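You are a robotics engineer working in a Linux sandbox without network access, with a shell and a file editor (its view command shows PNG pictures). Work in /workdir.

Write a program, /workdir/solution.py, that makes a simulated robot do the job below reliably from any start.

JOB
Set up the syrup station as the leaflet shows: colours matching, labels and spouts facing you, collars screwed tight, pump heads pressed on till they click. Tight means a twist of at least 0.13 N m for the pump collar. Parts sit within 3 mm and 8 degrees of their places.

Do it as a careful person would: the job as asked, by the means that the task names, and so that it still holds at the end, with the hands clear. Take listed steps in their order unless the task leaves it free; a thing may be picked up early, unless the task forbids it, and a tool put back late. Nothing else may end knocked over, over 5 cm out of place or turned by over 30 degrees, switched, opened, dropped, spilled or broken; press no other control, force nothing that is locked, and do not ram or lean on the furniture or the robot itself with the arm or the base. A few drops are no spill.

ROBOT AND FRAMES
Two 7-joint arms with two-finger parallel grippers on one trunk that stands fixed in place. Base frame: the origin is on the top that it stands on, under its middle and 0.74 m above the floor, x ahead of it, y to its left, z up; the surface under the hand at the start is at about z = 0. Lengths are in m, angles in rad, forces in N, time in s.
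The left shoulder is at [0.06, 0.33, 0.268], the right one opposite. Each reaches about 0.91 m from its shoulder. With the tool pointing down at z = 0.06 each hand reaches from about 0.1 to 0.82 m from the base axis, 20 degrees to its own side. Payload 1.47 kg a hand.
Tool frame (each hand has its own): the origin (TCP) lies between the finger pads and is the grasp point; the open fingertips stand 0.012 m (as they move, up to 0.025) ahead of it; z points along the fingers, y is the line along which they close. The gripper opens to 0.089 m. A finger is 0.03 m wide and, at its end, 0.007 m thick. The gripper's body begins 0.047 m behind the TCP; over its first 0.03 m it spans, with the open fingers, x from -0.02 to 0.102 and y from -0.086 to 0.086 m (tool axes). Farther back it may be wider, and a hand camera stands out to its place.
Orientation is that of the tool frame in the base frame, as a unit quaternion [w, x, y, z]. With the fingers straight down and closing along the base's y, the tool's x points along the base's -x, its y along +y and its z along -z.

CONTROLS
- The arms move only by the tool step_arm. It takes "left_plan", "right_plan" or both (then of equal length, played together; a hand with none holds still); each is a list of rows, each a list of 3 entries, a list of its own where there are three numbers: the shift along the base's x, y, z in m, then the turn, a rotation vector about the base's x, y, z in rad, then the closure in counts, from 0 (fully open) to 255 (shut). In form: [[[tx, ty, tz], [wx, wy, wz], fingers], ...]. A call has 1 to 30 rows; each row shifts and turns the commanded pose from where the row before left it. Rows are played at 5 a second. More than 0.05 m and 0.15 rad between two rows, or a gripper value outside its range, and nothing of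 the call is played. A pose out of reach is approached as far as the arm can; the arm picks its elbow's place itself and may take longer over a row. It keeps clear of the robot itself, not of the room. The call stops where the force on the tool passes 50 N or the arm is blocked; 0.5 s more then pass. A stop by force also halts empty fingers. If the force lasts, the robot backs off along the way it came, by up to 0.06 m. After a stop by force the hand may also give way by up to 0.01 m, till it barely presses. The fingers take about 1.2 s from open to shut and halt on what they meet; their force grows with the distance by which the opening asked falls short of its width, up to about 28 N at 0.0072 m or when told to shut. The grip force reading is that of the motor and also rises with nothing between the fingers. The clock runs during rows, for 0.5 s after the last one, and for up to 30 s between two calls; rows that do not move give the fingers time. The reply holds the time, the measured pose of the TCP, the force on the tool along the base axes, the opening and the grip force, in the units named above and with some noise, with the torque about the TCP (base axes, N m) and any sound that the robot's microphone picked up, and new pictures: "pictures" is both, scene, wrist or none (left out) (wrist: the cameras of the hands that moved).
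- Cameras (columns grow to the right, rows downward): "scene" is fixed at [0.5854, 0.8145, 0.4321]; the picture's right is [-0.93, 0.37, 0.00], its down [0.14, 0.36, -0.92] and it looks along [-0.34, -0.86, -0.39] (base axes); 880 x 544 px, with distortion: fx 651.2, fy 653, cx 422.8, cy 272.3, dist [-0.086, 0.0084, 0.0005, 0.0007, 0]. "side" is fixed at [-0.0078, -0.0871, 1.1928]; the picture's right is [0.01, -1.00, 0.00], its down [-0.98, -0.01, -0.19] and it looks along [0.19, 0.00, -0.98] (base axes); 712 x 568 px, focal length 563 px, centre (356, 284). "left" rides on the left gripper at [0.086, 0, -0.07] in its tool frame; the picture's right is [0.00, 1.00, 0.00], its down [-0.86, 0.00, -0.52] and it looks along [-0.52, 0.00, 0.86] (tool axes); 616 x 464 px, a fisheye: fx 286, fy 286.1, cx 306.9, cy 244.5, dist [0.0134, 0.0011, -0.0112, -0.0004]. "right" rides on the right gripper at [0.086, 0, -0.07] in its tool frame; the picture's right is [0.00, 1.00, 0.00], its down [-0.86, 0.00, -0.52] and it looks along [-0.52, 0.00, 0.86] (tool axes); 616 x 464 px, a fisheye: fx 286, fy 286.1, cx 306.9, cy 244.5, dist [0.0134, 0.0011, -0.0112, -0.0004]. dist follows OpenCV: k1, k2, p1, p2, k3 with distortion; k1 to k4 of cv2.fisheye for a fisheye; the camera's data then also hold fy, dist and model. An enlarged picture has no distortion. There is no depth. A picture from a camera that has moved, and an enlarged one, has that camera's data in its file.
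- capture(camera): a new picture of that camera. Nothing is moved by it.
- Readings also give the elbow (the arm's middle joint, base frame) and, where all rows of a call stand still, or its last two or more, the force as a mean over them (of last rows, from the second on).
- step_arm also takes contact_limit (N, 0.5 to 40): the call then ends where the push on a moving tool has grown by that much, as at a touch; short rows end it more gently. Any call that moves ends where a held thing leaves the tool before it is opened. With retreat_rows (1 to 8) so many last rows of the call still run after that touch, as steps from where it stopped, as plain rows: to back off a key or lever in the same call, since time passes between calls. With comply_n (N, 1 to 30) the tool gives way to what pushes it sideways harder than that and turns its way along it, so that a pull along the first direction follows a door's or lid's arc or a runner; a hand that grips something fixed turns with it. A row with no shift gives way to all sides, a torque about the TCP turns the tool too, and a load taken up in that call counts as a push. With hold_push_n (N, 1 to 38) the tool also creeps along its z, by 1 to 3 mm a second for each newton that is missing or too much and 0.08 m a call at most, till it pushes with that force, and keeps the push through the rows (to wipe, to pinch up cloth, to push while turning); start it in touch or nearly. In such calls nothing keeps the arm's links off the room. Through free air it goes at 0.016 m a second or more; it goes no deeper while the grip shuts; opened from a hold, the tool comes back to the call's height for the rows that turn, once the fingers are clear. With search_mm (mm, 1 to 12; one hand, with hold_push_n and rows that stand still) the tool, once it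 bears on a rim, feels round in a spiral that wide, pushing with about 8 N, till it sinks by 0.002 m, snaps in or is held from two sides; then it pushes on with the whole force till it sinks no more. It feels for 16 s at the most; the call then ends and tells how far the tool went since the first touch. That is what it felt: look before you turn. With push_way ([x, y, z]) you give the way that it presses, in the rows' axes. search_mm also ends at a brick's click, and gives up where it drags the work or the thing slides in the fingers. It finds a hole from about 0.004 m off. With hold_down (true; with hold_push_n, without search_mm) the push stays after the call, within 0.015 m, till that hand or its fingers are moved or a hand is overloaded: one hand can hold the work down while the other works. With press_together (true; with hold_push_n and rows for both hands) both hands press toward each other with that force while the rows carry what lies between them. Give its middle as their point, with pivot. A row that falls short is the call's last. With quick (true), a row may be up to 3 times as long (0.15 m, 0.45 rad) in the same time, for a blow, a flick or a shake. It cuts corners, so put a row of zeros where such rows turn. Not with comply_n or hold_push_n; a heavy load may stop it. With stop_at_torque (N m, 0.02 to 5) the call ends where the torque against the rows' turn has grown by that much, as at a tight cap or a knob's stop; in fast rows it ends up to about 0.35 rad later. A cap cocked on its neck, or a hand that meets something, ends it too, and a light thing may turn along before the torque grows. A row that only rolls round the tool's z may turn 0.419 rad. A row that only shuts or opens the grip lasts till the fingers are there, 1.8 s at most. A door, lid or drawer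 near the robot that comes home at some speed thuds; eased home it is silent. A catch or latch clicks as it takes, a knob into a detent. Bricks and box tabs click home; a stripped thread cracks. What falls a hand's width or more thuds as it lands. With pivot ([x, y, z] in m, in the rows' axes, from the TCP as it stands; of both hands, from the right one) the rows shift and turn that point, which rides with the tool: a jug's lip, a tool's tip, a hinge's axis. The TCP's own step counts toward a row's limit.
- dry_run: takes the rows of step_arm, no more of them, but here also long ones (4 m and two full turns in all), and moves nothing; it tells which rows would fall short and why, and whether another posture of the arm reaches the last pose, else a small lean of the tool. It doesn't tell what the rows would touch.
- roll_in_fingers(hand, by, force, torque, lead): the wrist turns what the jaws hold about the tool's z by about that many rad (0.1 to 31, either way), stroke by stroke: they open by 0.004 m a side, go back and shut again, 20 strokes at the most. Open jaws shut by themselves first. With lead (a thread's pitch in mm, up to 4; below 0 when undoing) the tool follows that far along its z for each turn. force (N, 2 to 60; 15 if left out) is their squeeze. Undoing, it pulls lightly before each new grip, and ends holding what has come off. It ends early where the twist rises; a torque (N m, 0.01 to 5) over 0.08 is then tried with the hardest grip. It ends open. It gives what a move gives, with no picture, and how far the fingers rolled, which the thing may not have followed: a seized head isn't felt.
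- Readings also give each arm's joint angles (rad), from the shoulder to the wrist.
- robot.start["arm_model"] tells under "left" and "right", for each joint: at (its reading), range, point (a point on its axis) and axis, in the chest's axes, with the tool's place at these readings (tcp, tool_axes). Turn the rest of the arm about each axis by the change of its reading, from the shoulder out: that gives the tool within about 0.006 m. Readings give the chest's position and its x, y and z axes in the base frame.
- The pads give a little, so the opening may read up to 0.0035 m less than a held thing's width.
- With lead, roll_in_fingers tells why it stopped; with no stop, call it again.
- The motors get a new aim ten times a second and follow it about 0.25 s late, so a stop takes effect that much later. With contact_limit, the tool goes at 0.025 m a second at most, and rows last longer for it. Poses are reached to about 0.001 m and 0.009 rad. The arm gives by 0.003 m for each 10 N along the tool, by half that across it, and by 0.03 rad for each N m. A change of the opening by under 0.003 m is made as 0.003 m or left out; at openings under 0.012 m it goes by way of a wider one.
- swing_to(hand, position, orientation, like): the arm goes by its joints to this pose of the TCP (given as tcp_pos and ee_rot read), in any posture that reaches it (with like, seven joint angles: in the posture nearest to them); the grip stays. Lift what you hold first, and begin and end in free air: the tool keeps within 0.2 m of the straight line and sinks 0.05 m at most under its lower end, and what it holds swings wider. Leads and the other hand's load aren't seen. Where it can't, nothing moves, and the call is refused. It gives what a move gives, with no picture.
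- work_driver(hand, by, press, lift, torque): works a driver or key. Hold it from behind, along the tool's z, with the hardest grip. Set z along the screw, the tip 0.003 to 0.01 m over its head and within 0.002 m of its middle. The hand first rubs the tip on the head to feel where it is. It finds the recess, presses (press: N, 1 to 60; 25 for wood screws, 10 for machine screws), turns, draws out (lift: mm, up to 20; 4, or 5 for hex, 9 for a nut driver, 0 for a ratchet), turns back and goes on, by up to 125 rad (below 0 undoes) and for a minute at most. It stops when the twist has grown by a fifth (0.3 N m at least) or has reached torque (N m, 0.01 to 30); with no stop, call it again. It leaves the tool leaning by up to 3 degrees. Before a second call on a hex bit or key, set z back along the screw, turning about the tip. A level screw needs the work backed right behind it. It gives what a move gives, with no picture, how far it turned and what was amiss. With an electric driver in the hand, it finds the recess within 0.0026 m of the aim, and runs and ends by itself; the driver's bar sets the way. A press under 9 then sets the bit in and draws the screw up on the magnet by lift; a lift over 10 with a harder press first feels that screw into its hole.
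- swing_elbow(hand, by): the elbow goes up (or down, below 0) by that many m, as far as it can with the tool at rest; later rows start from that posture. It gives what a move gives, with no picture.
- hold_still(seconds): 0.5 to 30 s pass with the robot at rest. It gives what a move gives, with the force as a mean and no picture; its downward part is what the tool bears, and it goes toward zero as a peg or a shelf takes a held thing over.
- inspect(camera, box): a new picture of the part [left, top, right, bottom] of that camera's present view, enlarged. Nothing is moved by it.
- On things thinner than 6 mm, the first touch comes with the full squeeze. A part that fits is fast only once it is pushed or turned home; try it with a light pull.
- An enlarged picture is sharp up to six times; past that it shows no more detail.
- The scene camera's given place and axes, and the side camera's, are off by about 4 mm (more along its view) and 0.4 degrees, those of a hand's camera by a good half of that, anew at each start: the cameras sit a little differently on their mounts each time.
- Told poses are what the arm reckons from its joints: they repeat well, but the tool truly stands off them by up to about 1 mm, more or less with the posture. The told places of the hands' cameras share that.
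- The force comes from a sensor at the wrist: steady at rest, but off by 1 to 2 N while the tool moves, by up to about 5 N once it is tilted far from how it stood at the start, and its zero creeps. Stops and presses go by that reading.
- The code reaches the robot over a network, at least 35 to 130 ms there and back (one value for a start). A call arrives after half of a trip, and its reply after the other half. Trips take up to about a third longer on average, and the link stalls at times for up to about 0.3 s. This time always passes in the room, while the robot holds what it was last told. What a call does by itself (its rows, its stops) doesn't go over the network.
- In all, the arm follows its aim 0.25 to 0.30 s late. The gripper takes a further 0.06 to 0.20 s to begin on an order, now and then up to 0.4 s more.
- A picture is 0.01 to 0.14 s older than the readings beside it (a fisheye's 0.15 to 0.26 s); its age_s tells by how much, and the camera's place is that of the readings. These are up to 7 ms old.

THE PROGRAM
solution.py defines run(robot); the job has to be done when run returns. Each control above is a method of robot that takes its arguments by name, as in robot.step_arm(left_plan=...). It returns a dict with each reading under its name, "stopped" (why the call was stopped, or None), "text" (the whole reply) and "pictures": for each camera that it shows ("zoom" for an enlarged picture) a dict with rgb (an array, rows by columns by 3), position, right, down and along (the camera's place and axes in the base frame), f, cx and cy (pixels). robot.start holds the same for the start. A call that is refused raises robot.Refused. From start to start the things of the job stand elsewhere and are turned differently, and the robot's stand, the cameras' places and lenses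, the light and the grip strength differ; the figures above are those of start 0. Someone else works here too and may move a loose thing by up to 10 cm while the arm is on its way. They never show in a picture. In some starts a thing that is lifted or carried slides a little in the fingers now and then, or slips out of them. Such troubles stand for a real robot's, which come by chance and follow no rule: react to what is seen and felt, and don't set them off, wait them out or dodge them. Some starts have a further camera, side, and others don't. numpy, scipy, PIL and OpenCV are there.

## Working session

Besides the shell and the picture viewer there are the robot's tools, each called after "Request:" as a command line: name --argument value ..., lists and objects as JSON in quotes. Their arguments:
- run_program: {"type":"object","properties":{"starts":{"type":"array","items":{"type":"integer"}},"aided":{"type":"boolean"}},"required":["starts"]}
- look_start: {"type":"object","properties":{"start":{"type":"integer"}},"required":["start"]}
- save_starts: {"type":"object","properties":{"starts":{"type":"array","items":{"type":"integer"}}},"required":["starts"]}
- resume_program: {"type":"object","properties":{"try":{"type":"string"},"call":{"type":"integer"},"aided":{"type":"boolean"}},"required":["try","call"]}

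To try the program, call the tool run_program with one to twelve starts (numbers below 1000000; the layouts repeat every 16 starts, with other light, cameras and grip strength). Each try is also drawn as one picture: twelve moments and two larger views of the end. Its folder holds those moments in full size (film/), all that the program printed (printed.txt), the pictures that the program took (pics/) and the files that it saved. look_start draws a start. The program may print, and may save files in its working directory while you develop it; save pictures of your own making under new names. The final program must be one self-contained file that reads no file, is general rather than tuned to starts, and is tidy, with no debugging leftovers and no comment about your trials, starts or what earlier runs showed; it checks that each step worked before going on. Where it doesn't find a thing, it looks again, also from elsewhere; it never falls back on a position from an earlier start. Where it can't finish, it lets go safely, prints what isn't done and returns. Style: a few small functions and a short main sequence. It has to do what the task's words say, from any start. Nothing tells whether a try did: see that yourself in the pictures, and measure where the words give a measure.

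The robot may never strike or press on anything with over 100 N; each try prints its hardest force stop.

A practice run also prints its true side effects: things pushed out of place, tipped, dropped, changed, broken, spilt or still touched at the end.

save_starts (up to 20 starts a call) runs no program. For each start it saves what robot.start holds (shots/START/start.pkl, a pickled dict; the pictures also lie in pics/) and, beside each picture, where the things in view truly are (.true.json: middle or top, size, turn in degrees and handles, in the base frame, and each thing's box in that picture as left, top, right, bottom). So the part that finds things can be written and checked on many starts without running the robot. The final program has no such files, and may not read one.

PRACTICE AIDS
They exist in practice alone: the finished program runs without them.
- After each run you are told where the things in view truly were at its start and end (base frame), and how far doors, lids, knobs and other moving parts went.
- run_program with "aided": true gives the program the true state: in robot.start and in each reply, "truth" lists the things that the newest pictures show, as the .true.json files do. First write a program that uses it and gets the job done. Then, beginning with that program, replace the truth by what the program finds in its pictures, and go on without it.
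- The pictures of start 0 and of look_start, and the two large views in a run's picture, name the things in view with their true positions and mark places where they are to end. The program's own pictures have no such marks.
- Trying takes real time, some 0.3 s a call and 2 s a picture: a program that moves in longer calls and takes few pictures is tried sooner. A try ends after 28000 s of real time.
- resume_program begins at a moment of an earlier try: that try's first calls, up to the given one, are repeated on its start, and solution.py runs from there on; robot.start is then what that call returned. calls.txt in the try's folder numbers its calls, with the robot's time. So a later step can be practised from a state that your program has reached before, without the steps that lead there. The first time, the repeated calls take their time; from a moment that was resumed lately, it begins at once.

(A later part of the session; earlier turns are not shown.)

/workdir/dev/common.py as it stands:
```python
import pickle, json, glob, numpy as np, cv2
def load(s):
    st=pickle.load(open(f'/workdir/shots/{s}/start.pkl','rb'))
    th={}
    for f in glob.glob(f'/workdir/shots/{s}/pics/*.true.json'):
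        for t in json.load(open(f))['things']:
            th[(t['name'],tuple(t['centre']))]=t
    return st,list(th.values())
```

View /workdir/dev/m0.png

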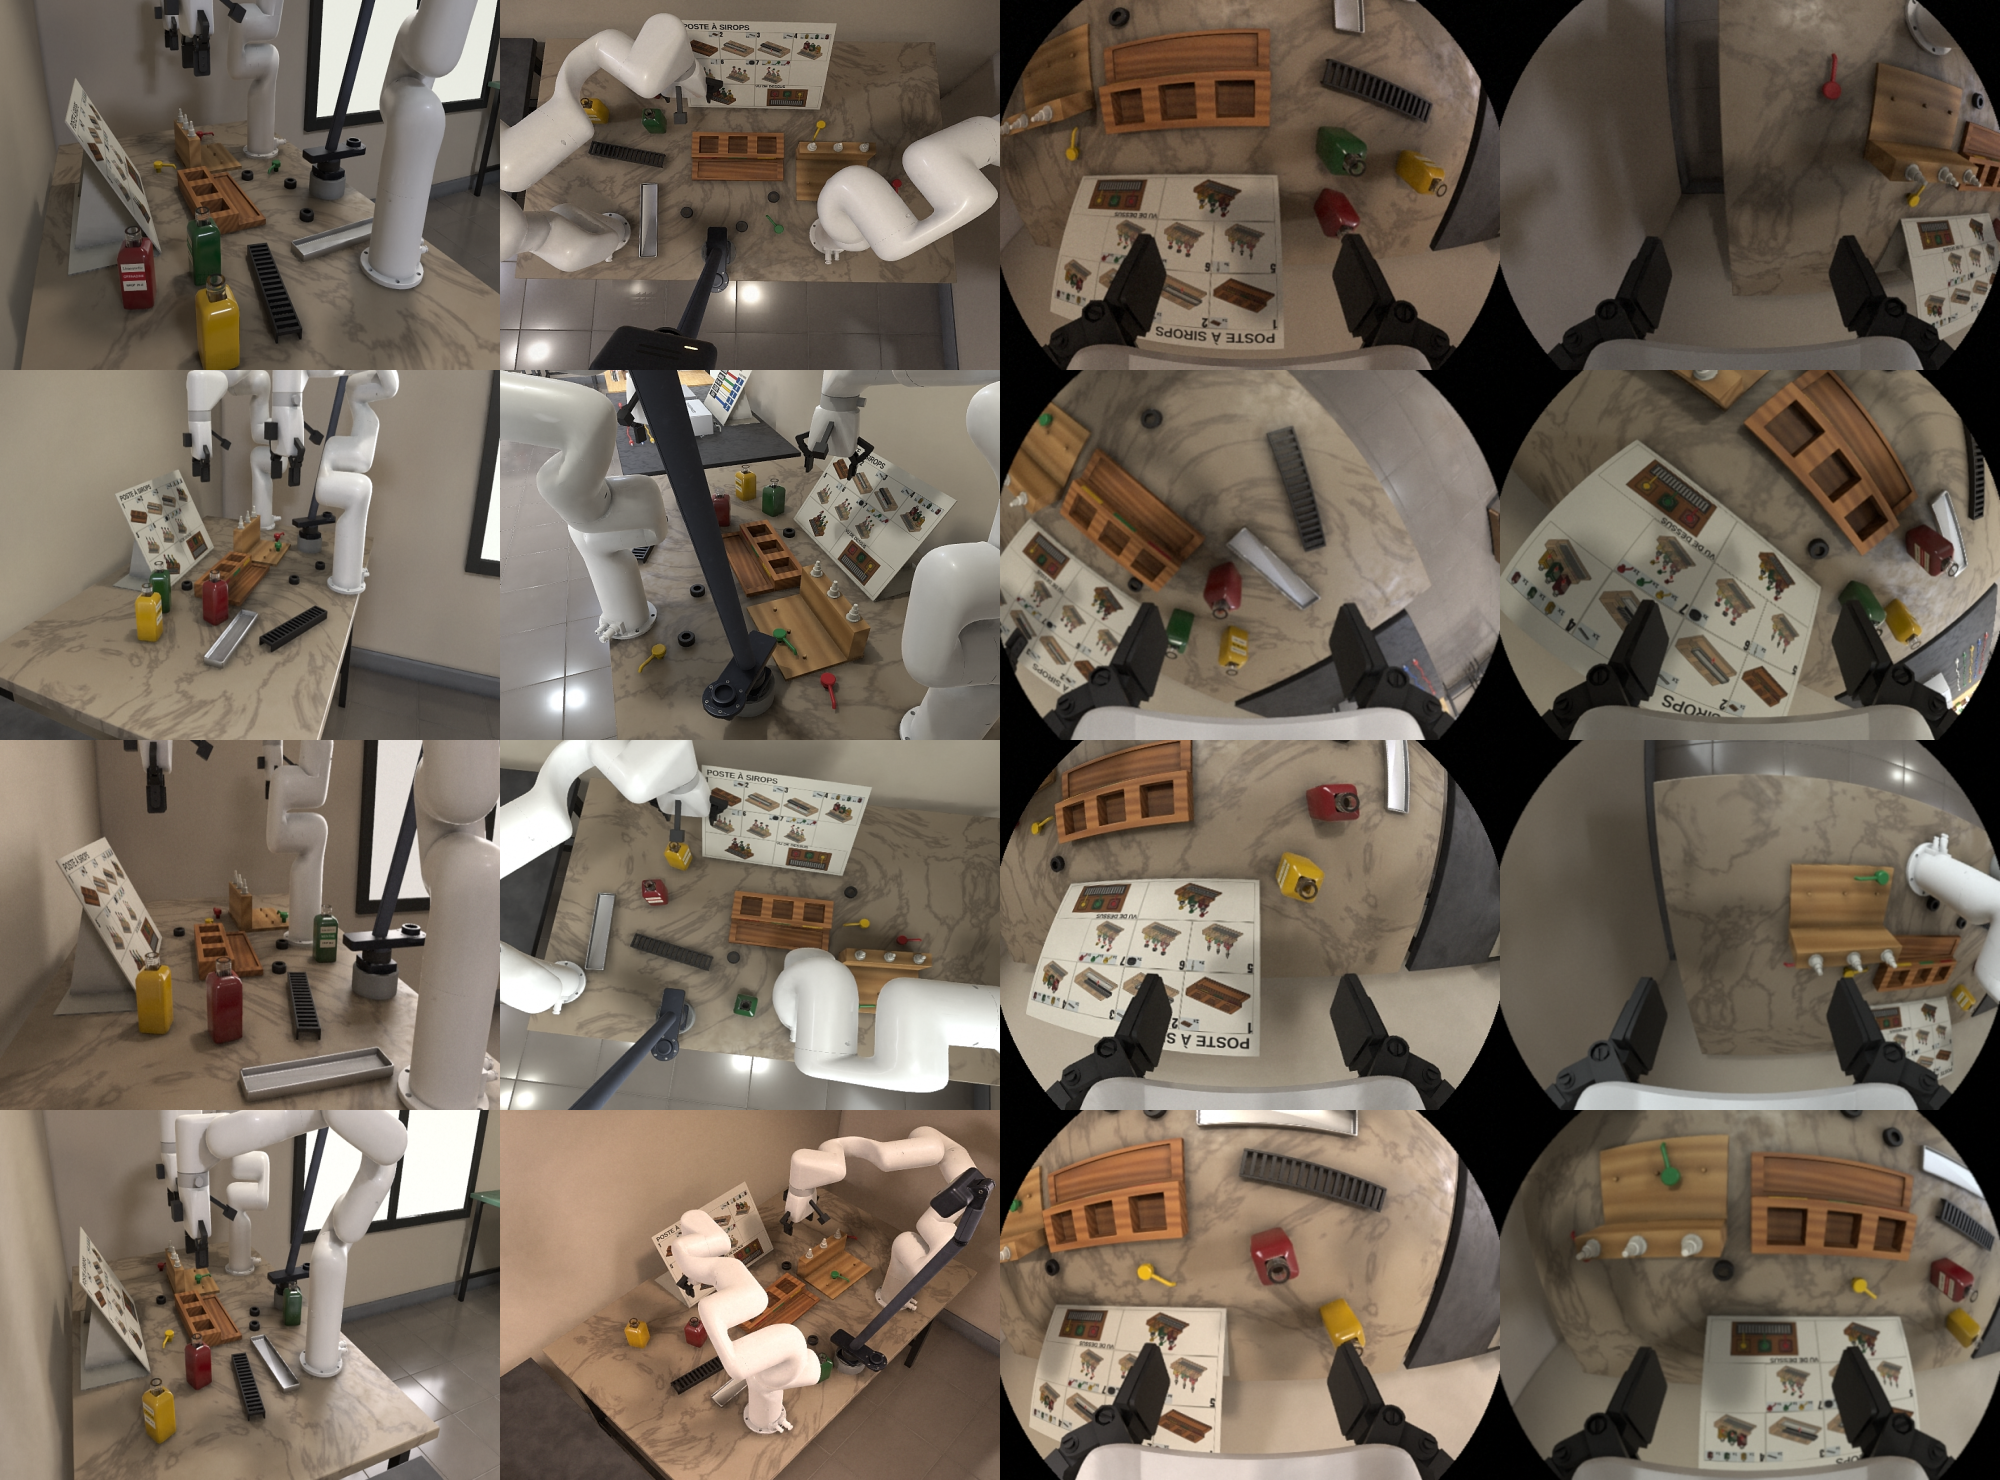

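View /workdir/dev/m1.png

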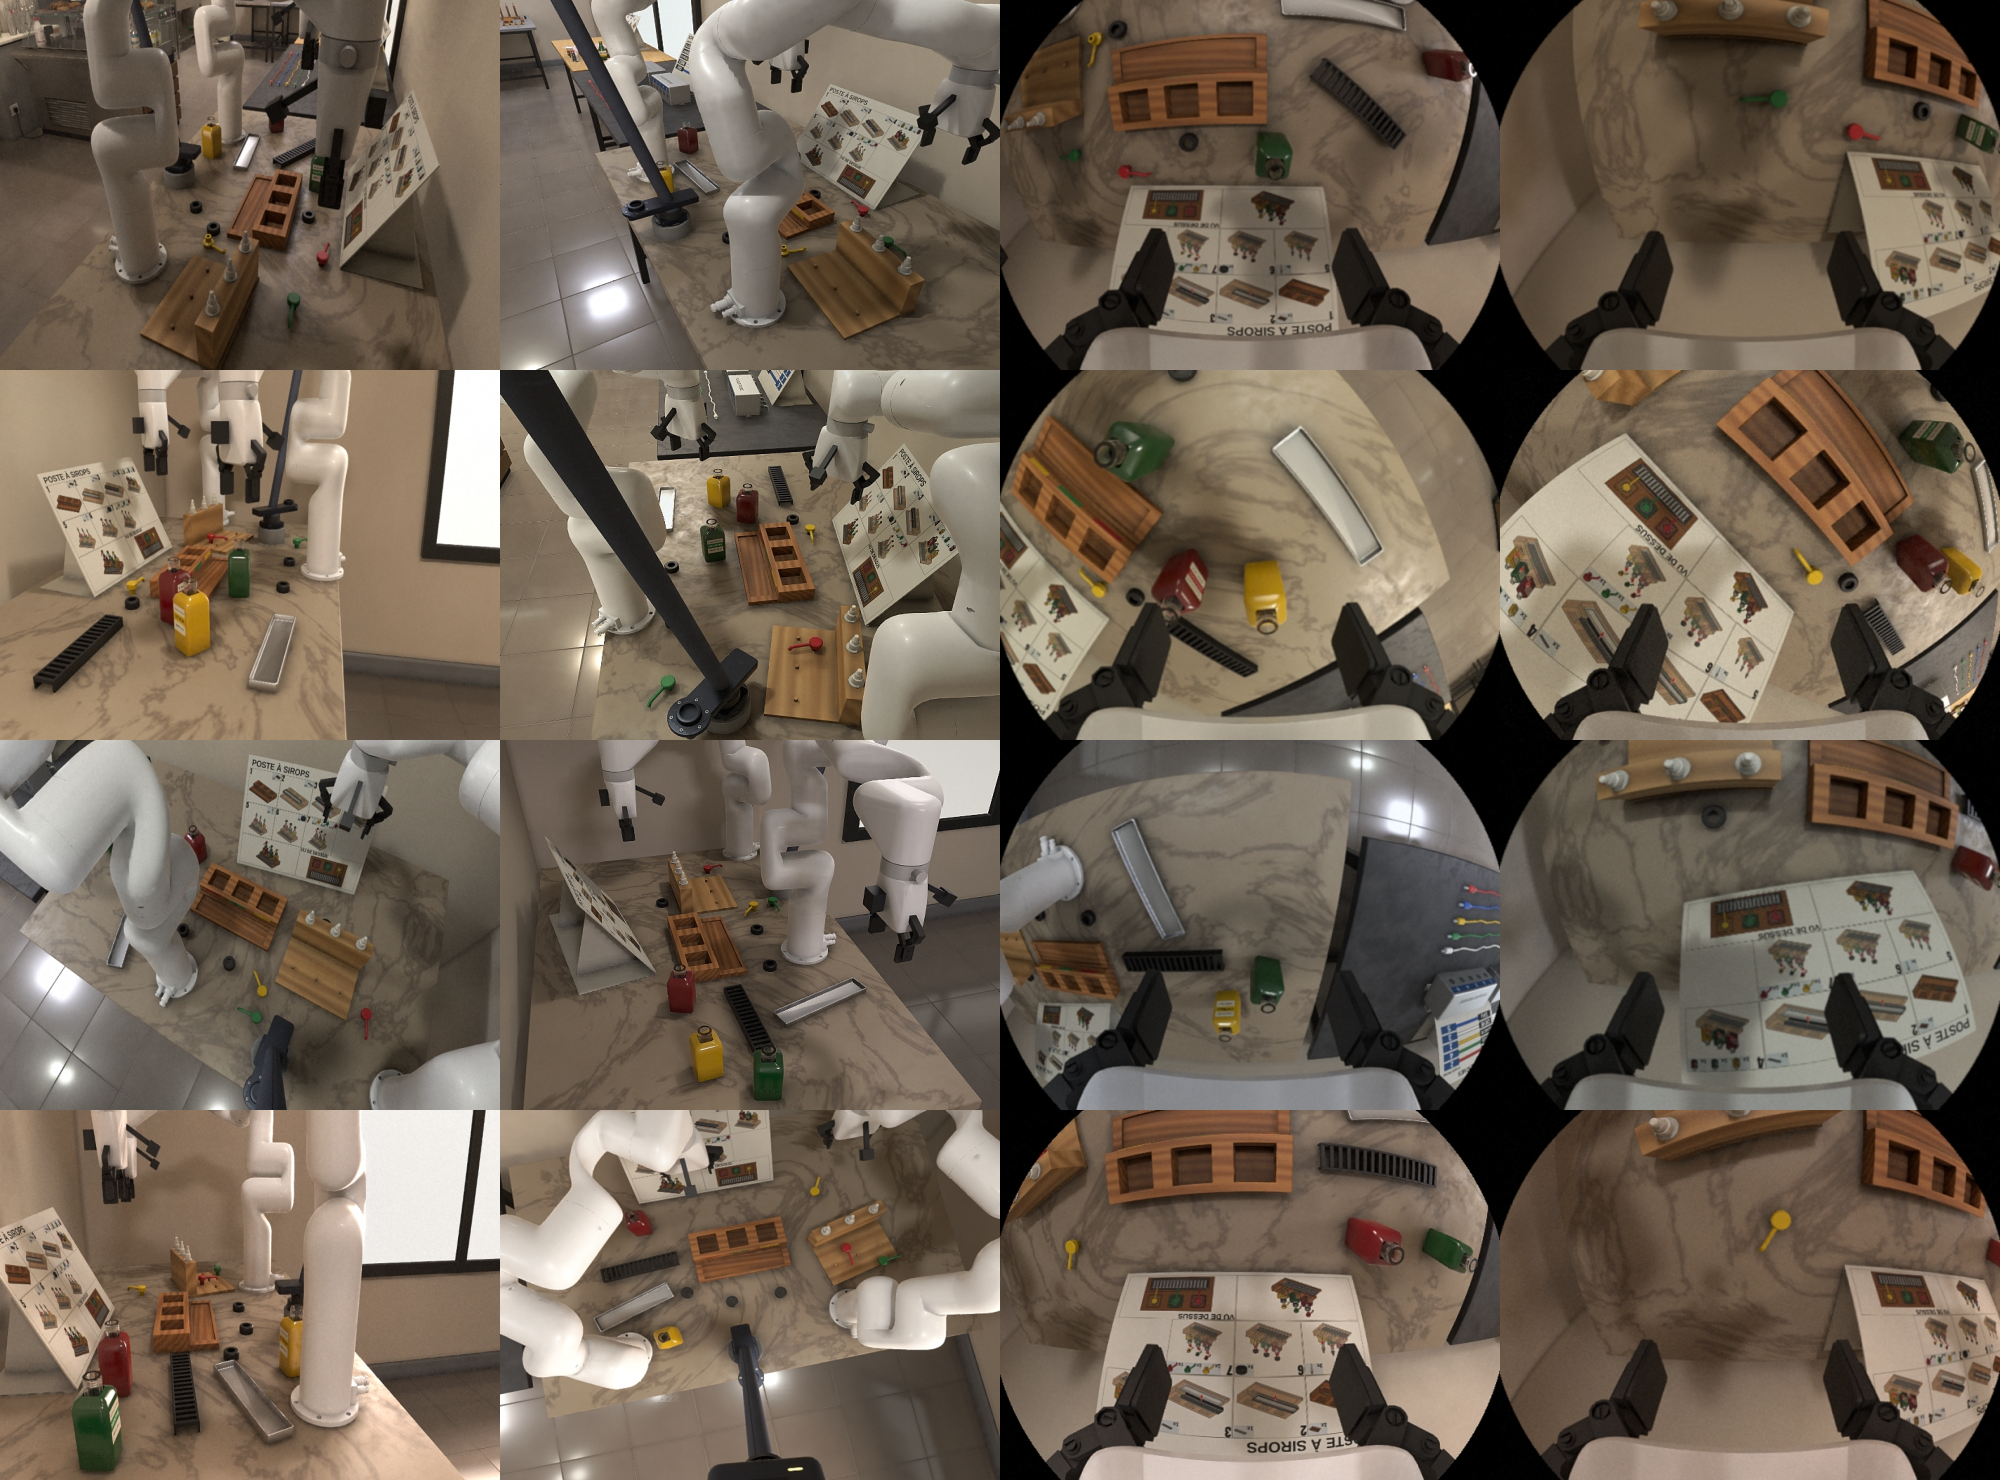

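View /workdir/dev/m2.png

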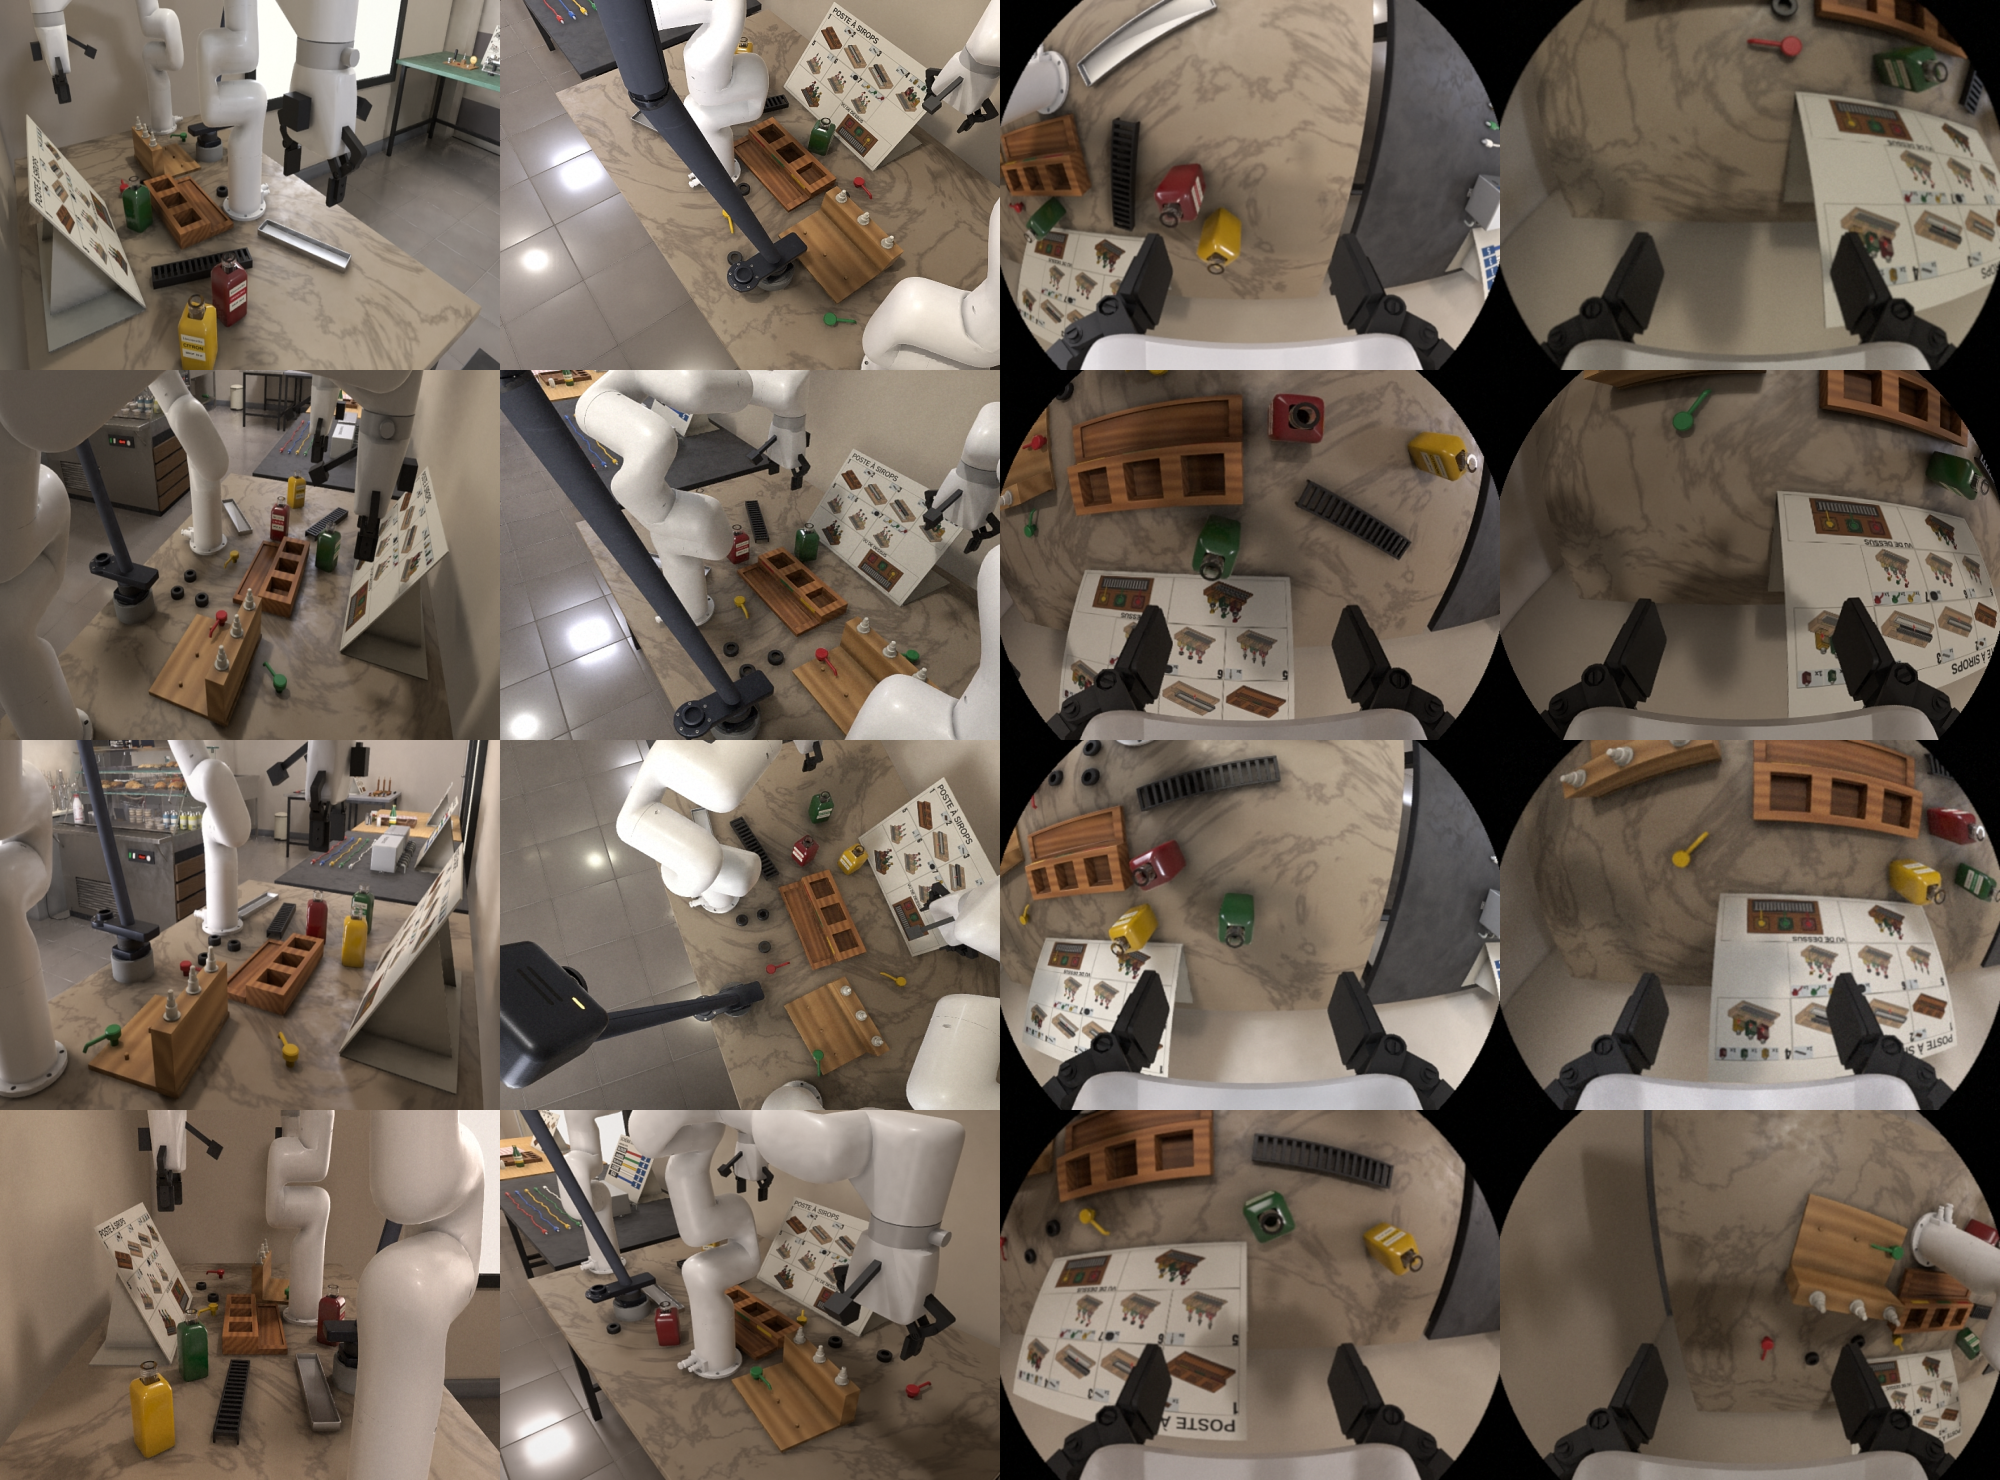

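View /workdir/dev/m3.png

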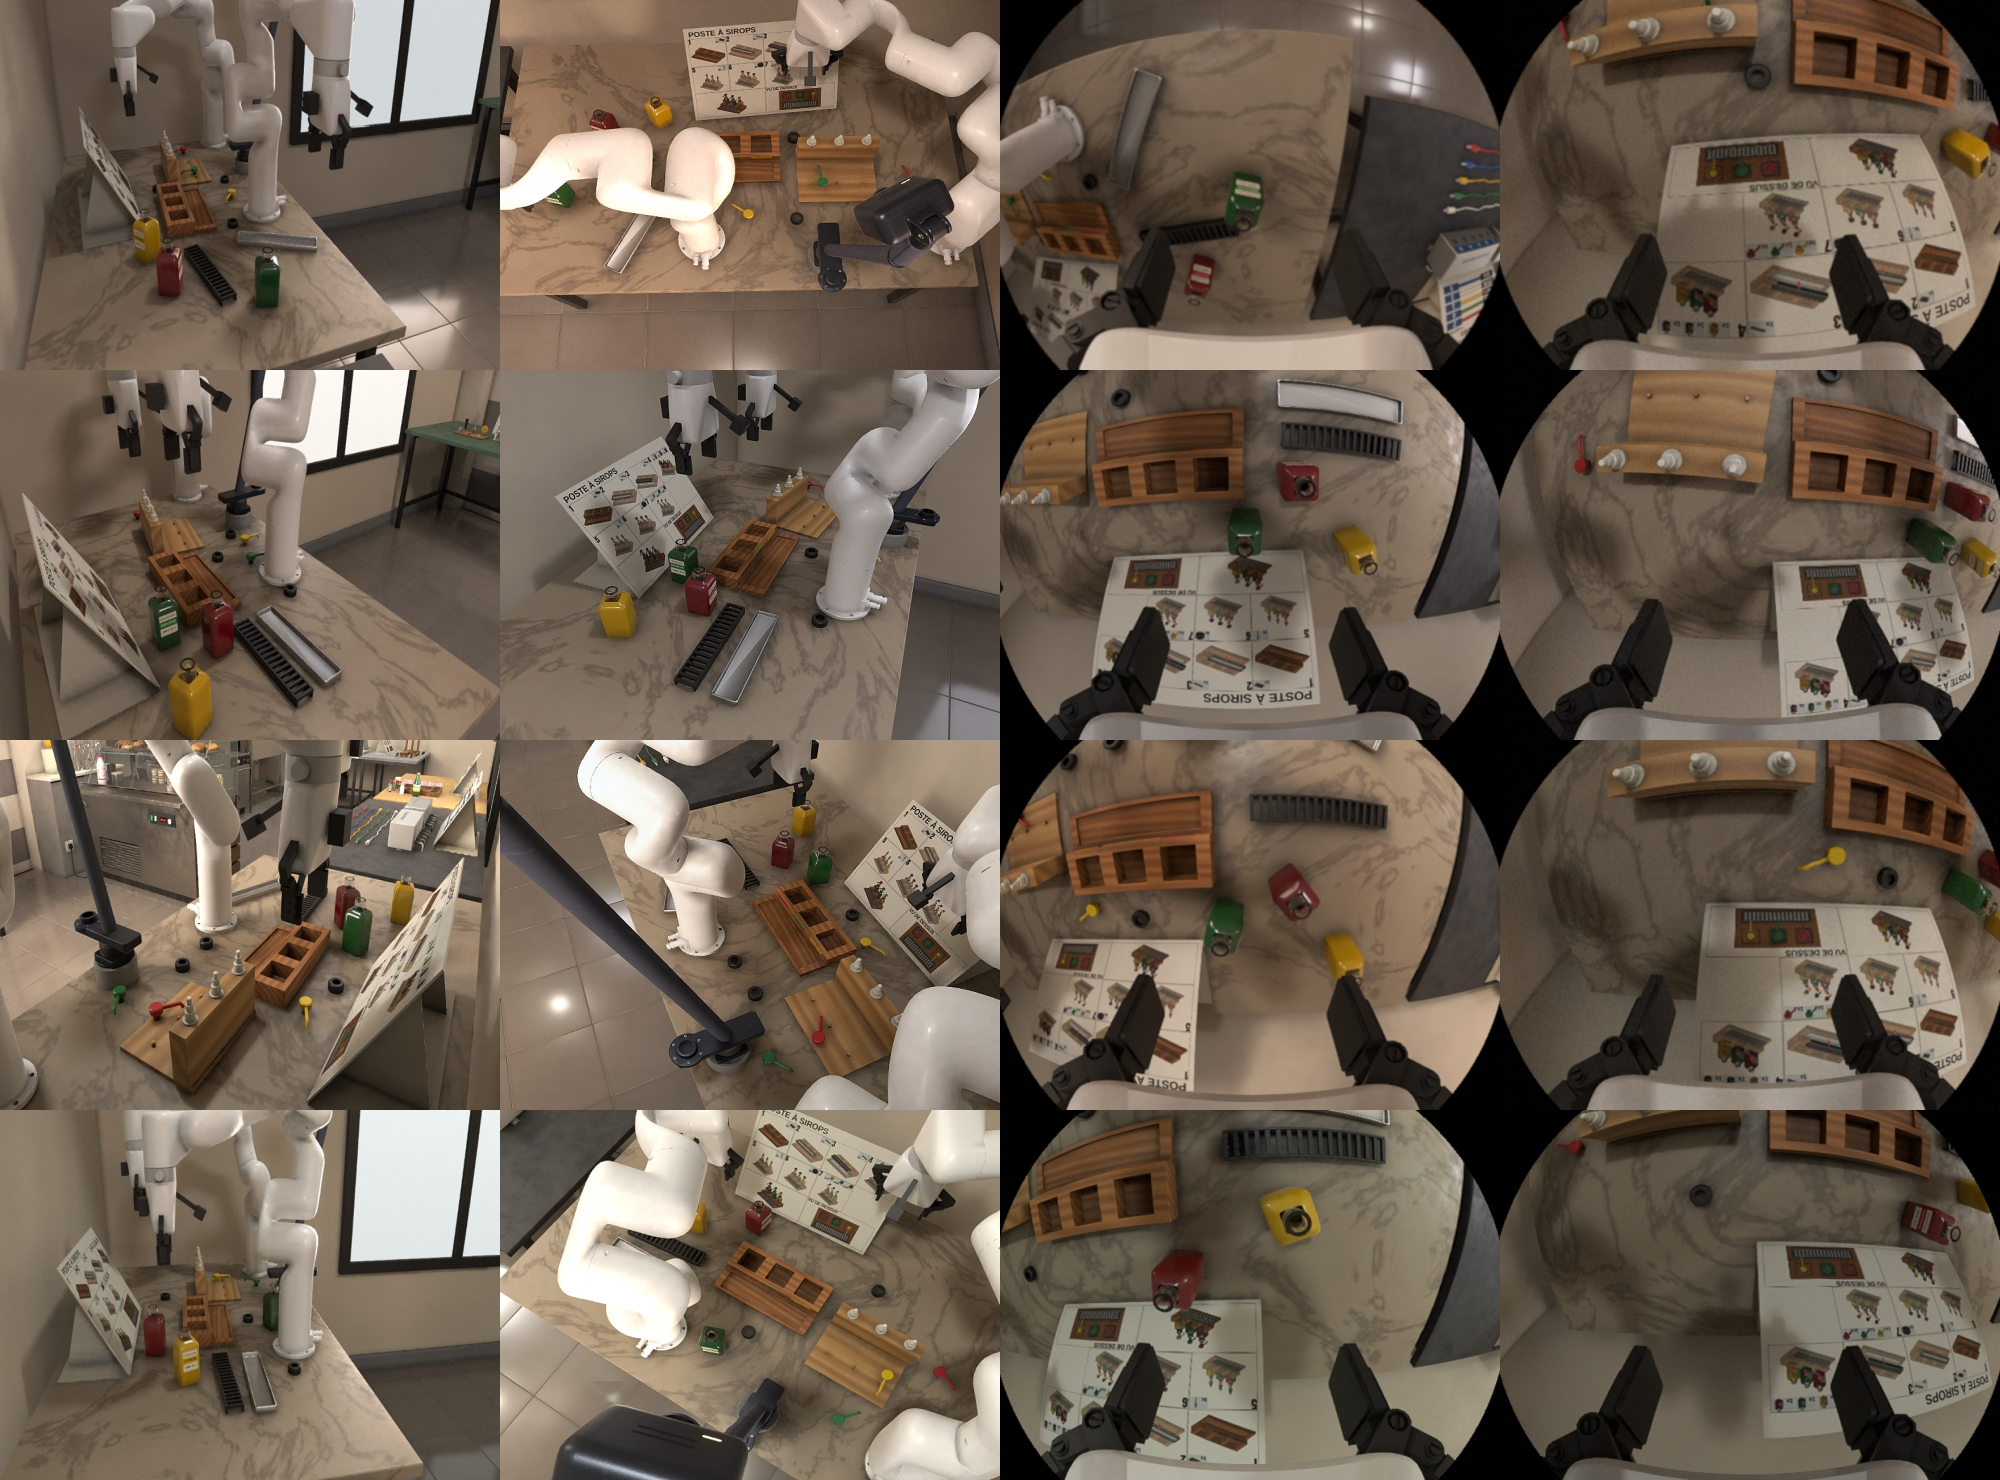

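```bash
cd /workdir; cat > solution.py <<'E'
import numpy as np, cv2
def save(name,p):
    cv2.imwrite(name+'.png',p['rgb'][:,:,::-1])
def run(robot):
    r=robot.step_arm(left_plan=[[[0,0.04,0],[0,0,0],0]]*6)
    print(r['text'])
    print(r.keys())
    for n,b in dict(a=[255,28,375,100],b=[365,28,485,100],c=[255,90,375,172],d=[365,90,485,172],e=[255,28,485,172],f=[270,195,410,285],g=[410,205,530,310]).items():
        r=robot.inspect(camera='side',box=b)
        p=r['pictures']['zoom']
        print(n,{k:(v if k!='rgb' else v.shape) for k,v in p.items()})
        save('z_'+n,p)
    print(r['text'])
    print([a for a in dir(robot) if not a.startswith('_')])
E
```

```text
(no output)
```

Request:
run_program --starts '[0]'

```text
start 0: the program ran to its end; ended at 3 s after 8 calls; force stops 0; side effects: none; picture: runs/003_start0/film.png
truly, at the start (base frame, m): drip pan middle [0.102, 0.213, 0.008], turned -178.0 degrees; drip grate middle [0.319, 0.293, 0.01], turned -101.0 degrees; small grenadine bottle middle [0.553, 0.224, 0.061], turned 163.0 degrees; syrup pump middle [0.323, -0.265, 0.076], turned -90.0 degrees; small mint bottle middle [0.423, 0.206, 0.061], turned 90.0 degrees; syrup pump middle [0.323, -0.34, 0.076], turned -90.0 degrees; small lemon bottle middle [0.456, 0.392, 0.061], turned -92.0 degrees; syrup pump middle [0.323, -0.415, 0.076], turned -90.0 degrees; pump collar middle [0.18, -0.16, 0.009], turned -141.0 degrees; pump head middle [0.205, -0.531, 0.014], turned -93.0 degrees; pump collar middle [0.126, 0.101, 0.009], turned 134.0 degrees; pump head middle [0.092, -0.161, 0.014], turned 129.0 degrees; pump collar middle [0.083, -0.065, 0.009], turned -30.0 degrees; pump head middle [0.406, -0.298, 0.014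], turned -115.0 degrees; syrup rack middle [0.312, -0.05, 0.021], turned -90.0 degrees; leaflet middle [0.586, -0.1, 0.133], turned -91.0 degrees
truly, at the end (base frame, m): drip pan middle [0.102, 0.213, 0.008], turned -178.0 degrees; drip grate middle [0.319, 0.293, 0.01], turned -101.0 degrees; small grenadine bottle middle [0.553, 0.224, 0.061], turned 163.0 degrees; syrup pump middle [0.323, -0.265, 0.076], turned -90.0 degrees; small mint bottle middle [0.423, 0.206, 0.061], turned 90.0 degrees; syrup pump middle [0.323, -0.34, 0.076], turned -90.0 degrees; small lemon bottle middle [0.456, 0.392, 0.061], turned -92.0 degrees; syrup pump middle [0.323, -0.415, 0.076], turned -90.0 degrees; pump collar middle [0.18, -0.16, 0.009], turned -141.0 degrees; pump head middle [0.205, -0.531, 0.014], turned -93.0 degrees; pump collar middle [0.126, 0.101, 0.009], turned 134.0 degrees; pump head middle [0.092, -0.161, 0.014], turned 129.0 degrees; pump collar middle [0.083, -0.065, 0.009], turned -30.0 degrees; pump head middle [0.406, -0.298, 0.014], turned -115.0 degrees; pump stand middle [0.258, -0.34, 0.05], turned -90.0 degrees
left joints allow a turn about the tool's z of: [1.396, -6.283]
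chest position: [-0.0, 0.0001, 0.268]
chest axes: [[1.0, 0.0, 0.0], [0.0, 1.0, 0.0], [0.0, 0.0, 1.0]]
dict_keys(['stopped', 'text', 'time', 'left_tcp_pos', 'left_ee_rot', 'left_contact_force', 'left_torque', 'left_gripper_width', 'left_grip_force', 'left_joint angles', 'left_elbow', 'right_tcp_pos', 'right_ee_rot', 'right_contact_force', 'right_torque', 'right_gripper_width', 'right_grip_force', 'right_joint angles', 'right_elbow', "left joints allow a turn about the tool's z of", 'chest position', 'chest axes', 'pictures'])
a {'position': array([-0.0078, -0.0871,  1.1928]), 'right': array([ 0.0119, -0.9999,  0.    ]), 'down': array([-0.9824, -0.0117, -0.1865]), 'along': array([ 0.1865,  0.0022, -0.9824]), 'f': 3339.0, 'cx': 599.3, 'cy': 1589.3, 'age_s': 0.07, 'rgb': (568, 712, 3)}
b {'position': array([-0.0078, -0.0871,  1.1928]), 'right': array([ 0.0119, -0.9999,  0.    ]), 'down': array([-0.9824, -0.0117, -0.1865]), 'along': array([ 0.1865,  0.0022, -0.9824]), 'f': 3339.0, 'cx': -53.4, 'cy': 1589.3, 'age_s': 0.074, 'rgb': (568, 712, 3)}
c {'position': array([-0.0078, -0.0871,  1.1928]), 'right': array([ 0.0119, -0.9999,  0.    ]), 'down': array([-0.9824, -0.0117, -0.1865]), 'along': array([ 0.1865,  0.0022, -0.9824]), 'f': 3339.0, 'cx': 599.3, 'cy': 1191.8, 'age_s': 0.087, 'rgb': (568, 712, 3)}
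d {'position': array([-0.0078, -0.0871,  1.1928]), 'right': array([ 0.0119, -0.9999,  0.    ]), 'down': array([-0.9824, -0.0117, -0.1865]), 'along': array([ 0.1865,  0.0022, -0.9824]), 'f': 3339.0, 'cx': -53.4, 'cy': 1191.8, 'age_s': 0.091, 'rgb': (568, 712, 3)}
e {'position': array([-0.0078, -0.0871,  1.1928]), 'right': array([ 0.0119, -0.9999,  0.    ]), 'down': array([-0.9824, -0.0117, -0.1865]), 'along': array([ 0.1865,  0.0022, -0.9824]), 'f': 1742.1, 'cx': 312.7, 'cy': 853.6, 'age_s': 0.095, 'rgb': (568, 712, 3)}
f {'position': array([-0.0078, -0.0871,  1.1928]), 'right': array([ 0.0119, -0.9999,  0.    ]), 'down': array([-0.9824, -0.0117, -0.1865]), 'along': array([ 0.1865,  0.0022, -0.9824]), 'f': 2862.0, 'cx': 437.4, 'cy': 507.8, 'age_s': 0.118, 'rgb': (568, 712, 3)}
g {'position': array([-0.0078, -0.0871,  1.1928]), 'right': array([ 0.0119, -0.9999,  0.    ]), 'down': array([-0.9824, -0.0117, -0.1865]), 'along': array([ 0.1865,  0.0022, -0.9824]), 'f': 3044.3, 'cx': -260.7, 'cy': 427.4, 'age_s': 0.122, 'rgb': (568, 712, 3)}
5.41 times; it has an f, cx and cy of its own
['Refused', 'start']
```

```bash
cd /workdir/runs/003_start0; ls . pics film; python3 -c "
import cv2,numpy as np
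i=lambda n:cv2.imread('z_'+n+'.png')
cv2.imwrite('/workdir/dev/t.png',np.vstack([np.hstack([i('a'),i('b')]),np.hstack([i('c'),i('d')]),np.hstack([i('f'),i('g')])]))"
```

```text
.:
calls.txt
film
film.png
pics
printed.txt
solution.py
z_a.png
z_b.png
z_c.png
z_d.png
z_e.png
z_f.png
z_g.png

film:
00_0s.png
01_0s.png
02_0s.png
03_0s.png
04_0s.png
05_0s.png
06_3s.png
07_3s.png
08_3s.png
09_3s.png
10_3s.png
11_3s.png

pics:
000_left.json
000_left.png
000_right.json
000_right.png
000_scene.json
000_scene.png
000_side.json
000_side.png
002_zoom.json
002_zoom.png
003_zoom.json
003_zoom.png
004_zoom.json
004_zoom.png
005_zoom.json
005_zoom.png
006_zoom.json
006_zoom.png
007_zoom.json
007_zoom.png
008_zoom.json
008_zoom.png
```

View /workdir/dev/t.png

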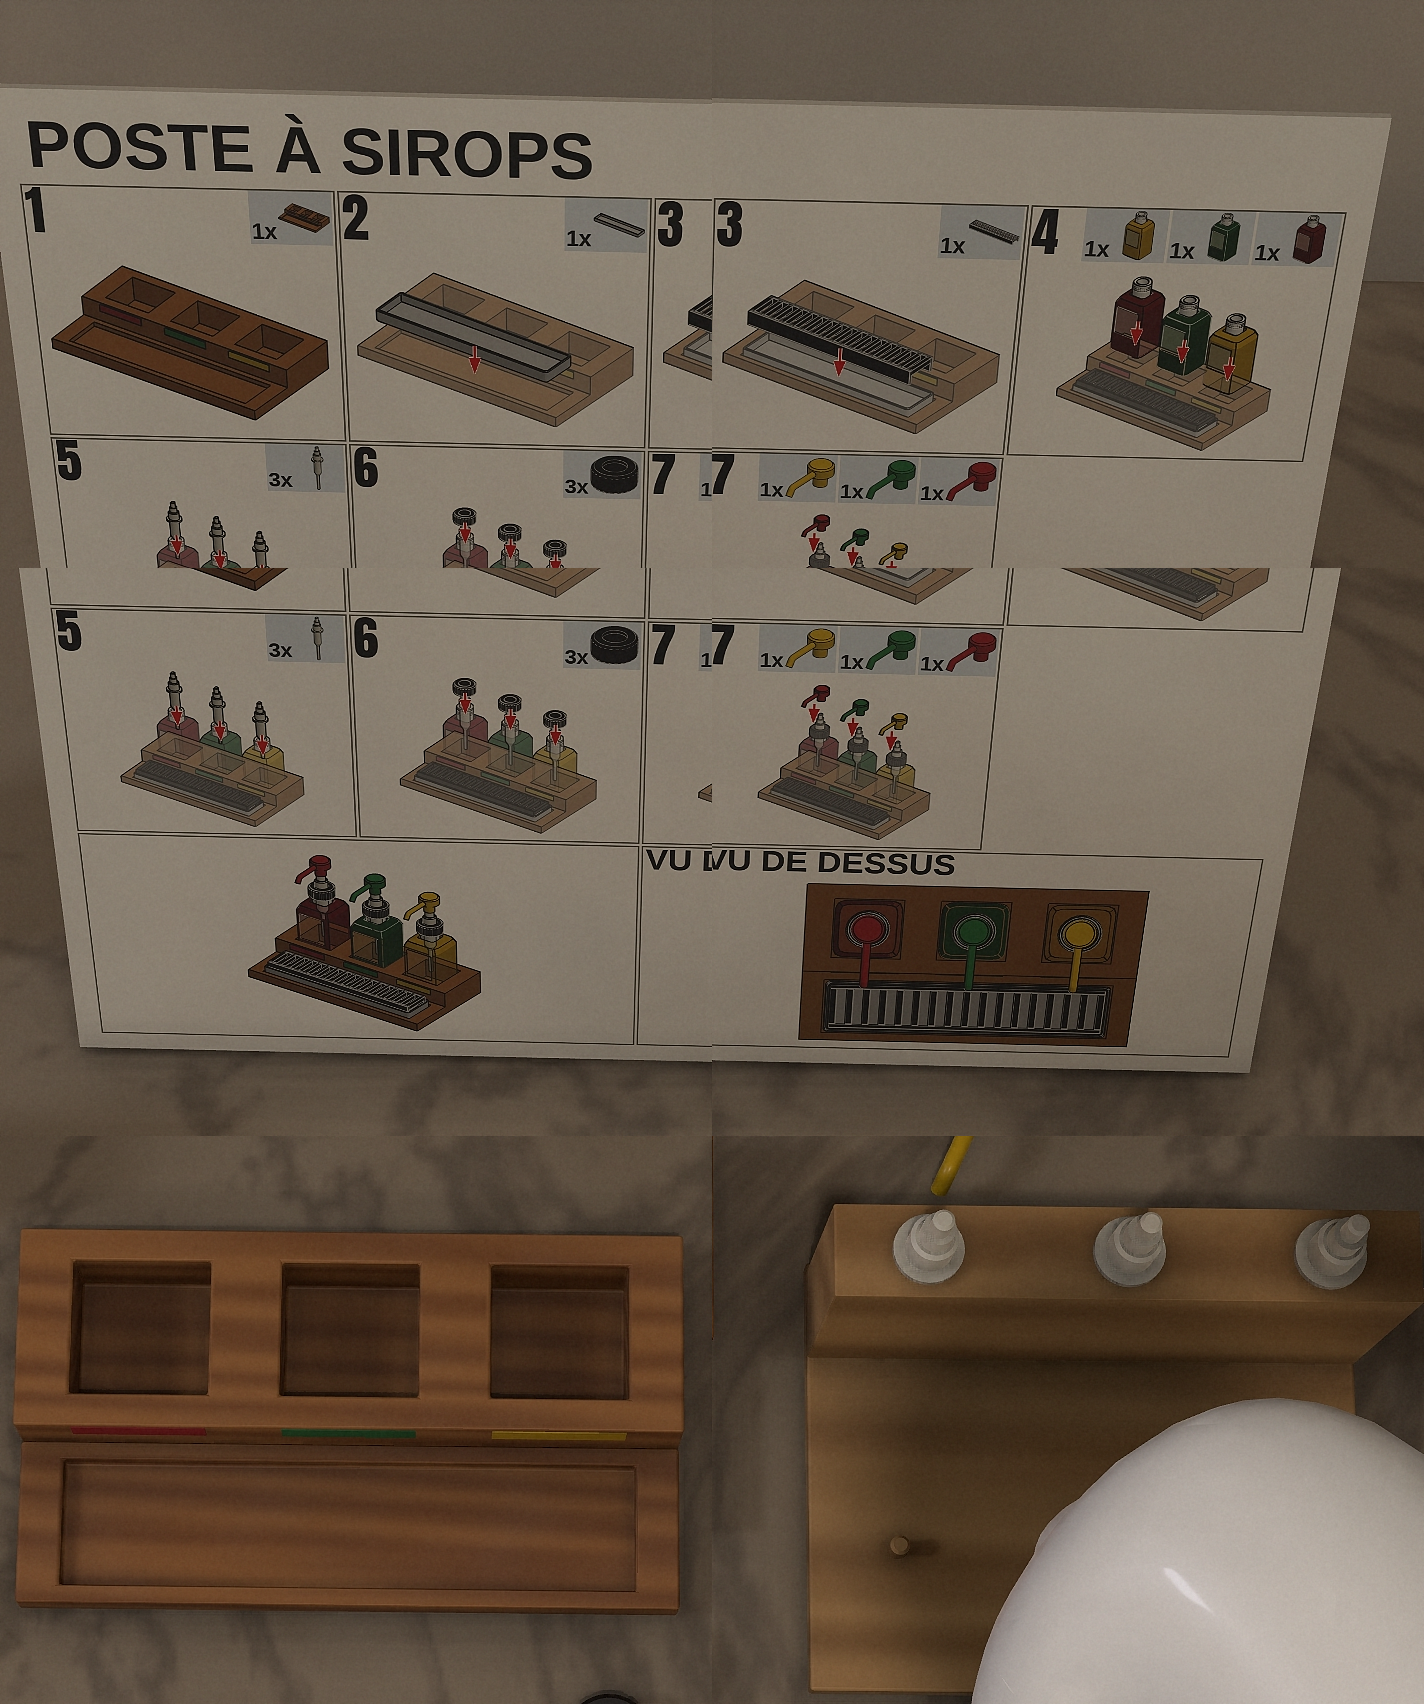

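```bash
cd /workdir
cat > dev/lib0.py <<'E'
import numpy as np, cv2, pickle
from scipy.spatial.transform import Rotation as Rot
def project(p,X):
    X=np.asarray(X,float)
    c=(X-p['position'])@np.array([p['right'],p['down'],p['along']]).T
    x,y=c[...,0]/c[...,2],c[...,1]/c[...,2]
    m=p.get('model')
    if m=='fisheye':
        r=np.hypot(c[...,0],c[...,1]);t=np.arctan2(r,c[...,2]);k=p['dist']
        d=t*(1+k[0]*t**2+k[1]*t**4+k[2]*t**6+k[3]*t**8)/np.maximum(r,1e-9)
        x,y=c[...,0]*d,c[...,1]*d
    elif m=='radial':
        k=p['dist'];r2=x*x+y*y;g=1+k[0]*r2+k[1]*r2**2+k[4]*r2**3
        x,y=x*g+2*k[2]*x*y+k[3]*(r2+2*x*x),y*g+k[2]*(r2+2*y*y)+2*k[3]*x*y
    return np.stack([p['cx']+p['f']*x,p['cy']+p.get('fy',p['f'])*y],-1)
def keep(name,p):
    pickle.dump(p,open(name+'.pkl','wb'))
def zoom_at(robot,cam,p,X,w):
    u=project(p,X);h=p['f']*w/2/np.linalg.norm(X-p['position'])
    H,W=p['rgb'].shape[:2]
    b=[max(0,u[0]-h),max(0,u[1]-h*H/W),min(W,u[0]+h),min(H,u[1]+h*H/W)]
    r=robot.inspect(camera=cam,box=[int(x) for x in b])
    return r['pictures']['zoom']
E
cat dev/lib0.py > solution.py; cat >> solution.py <<'E'
def run(robot):
    s=robot.start
    print(s['truth'][:2])
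    for i,t in enumerate(s['truth']):
        if t['name']=='leaflet': continue
        for cam in ('scene',):
            try:
                X=np.array(t['centre'])+[0,0,0.04*('syrup pump'==t['name'])]
                keep(f"{t['name'].replace(' ','_')}_{i}_{cam}",zoom_at(robot,cam,s['pictures'][cam],X,max(t['size'])*1.5))
            except robot.Refused as e: print(t['name'],e)
E
```

```text
(no output)
```

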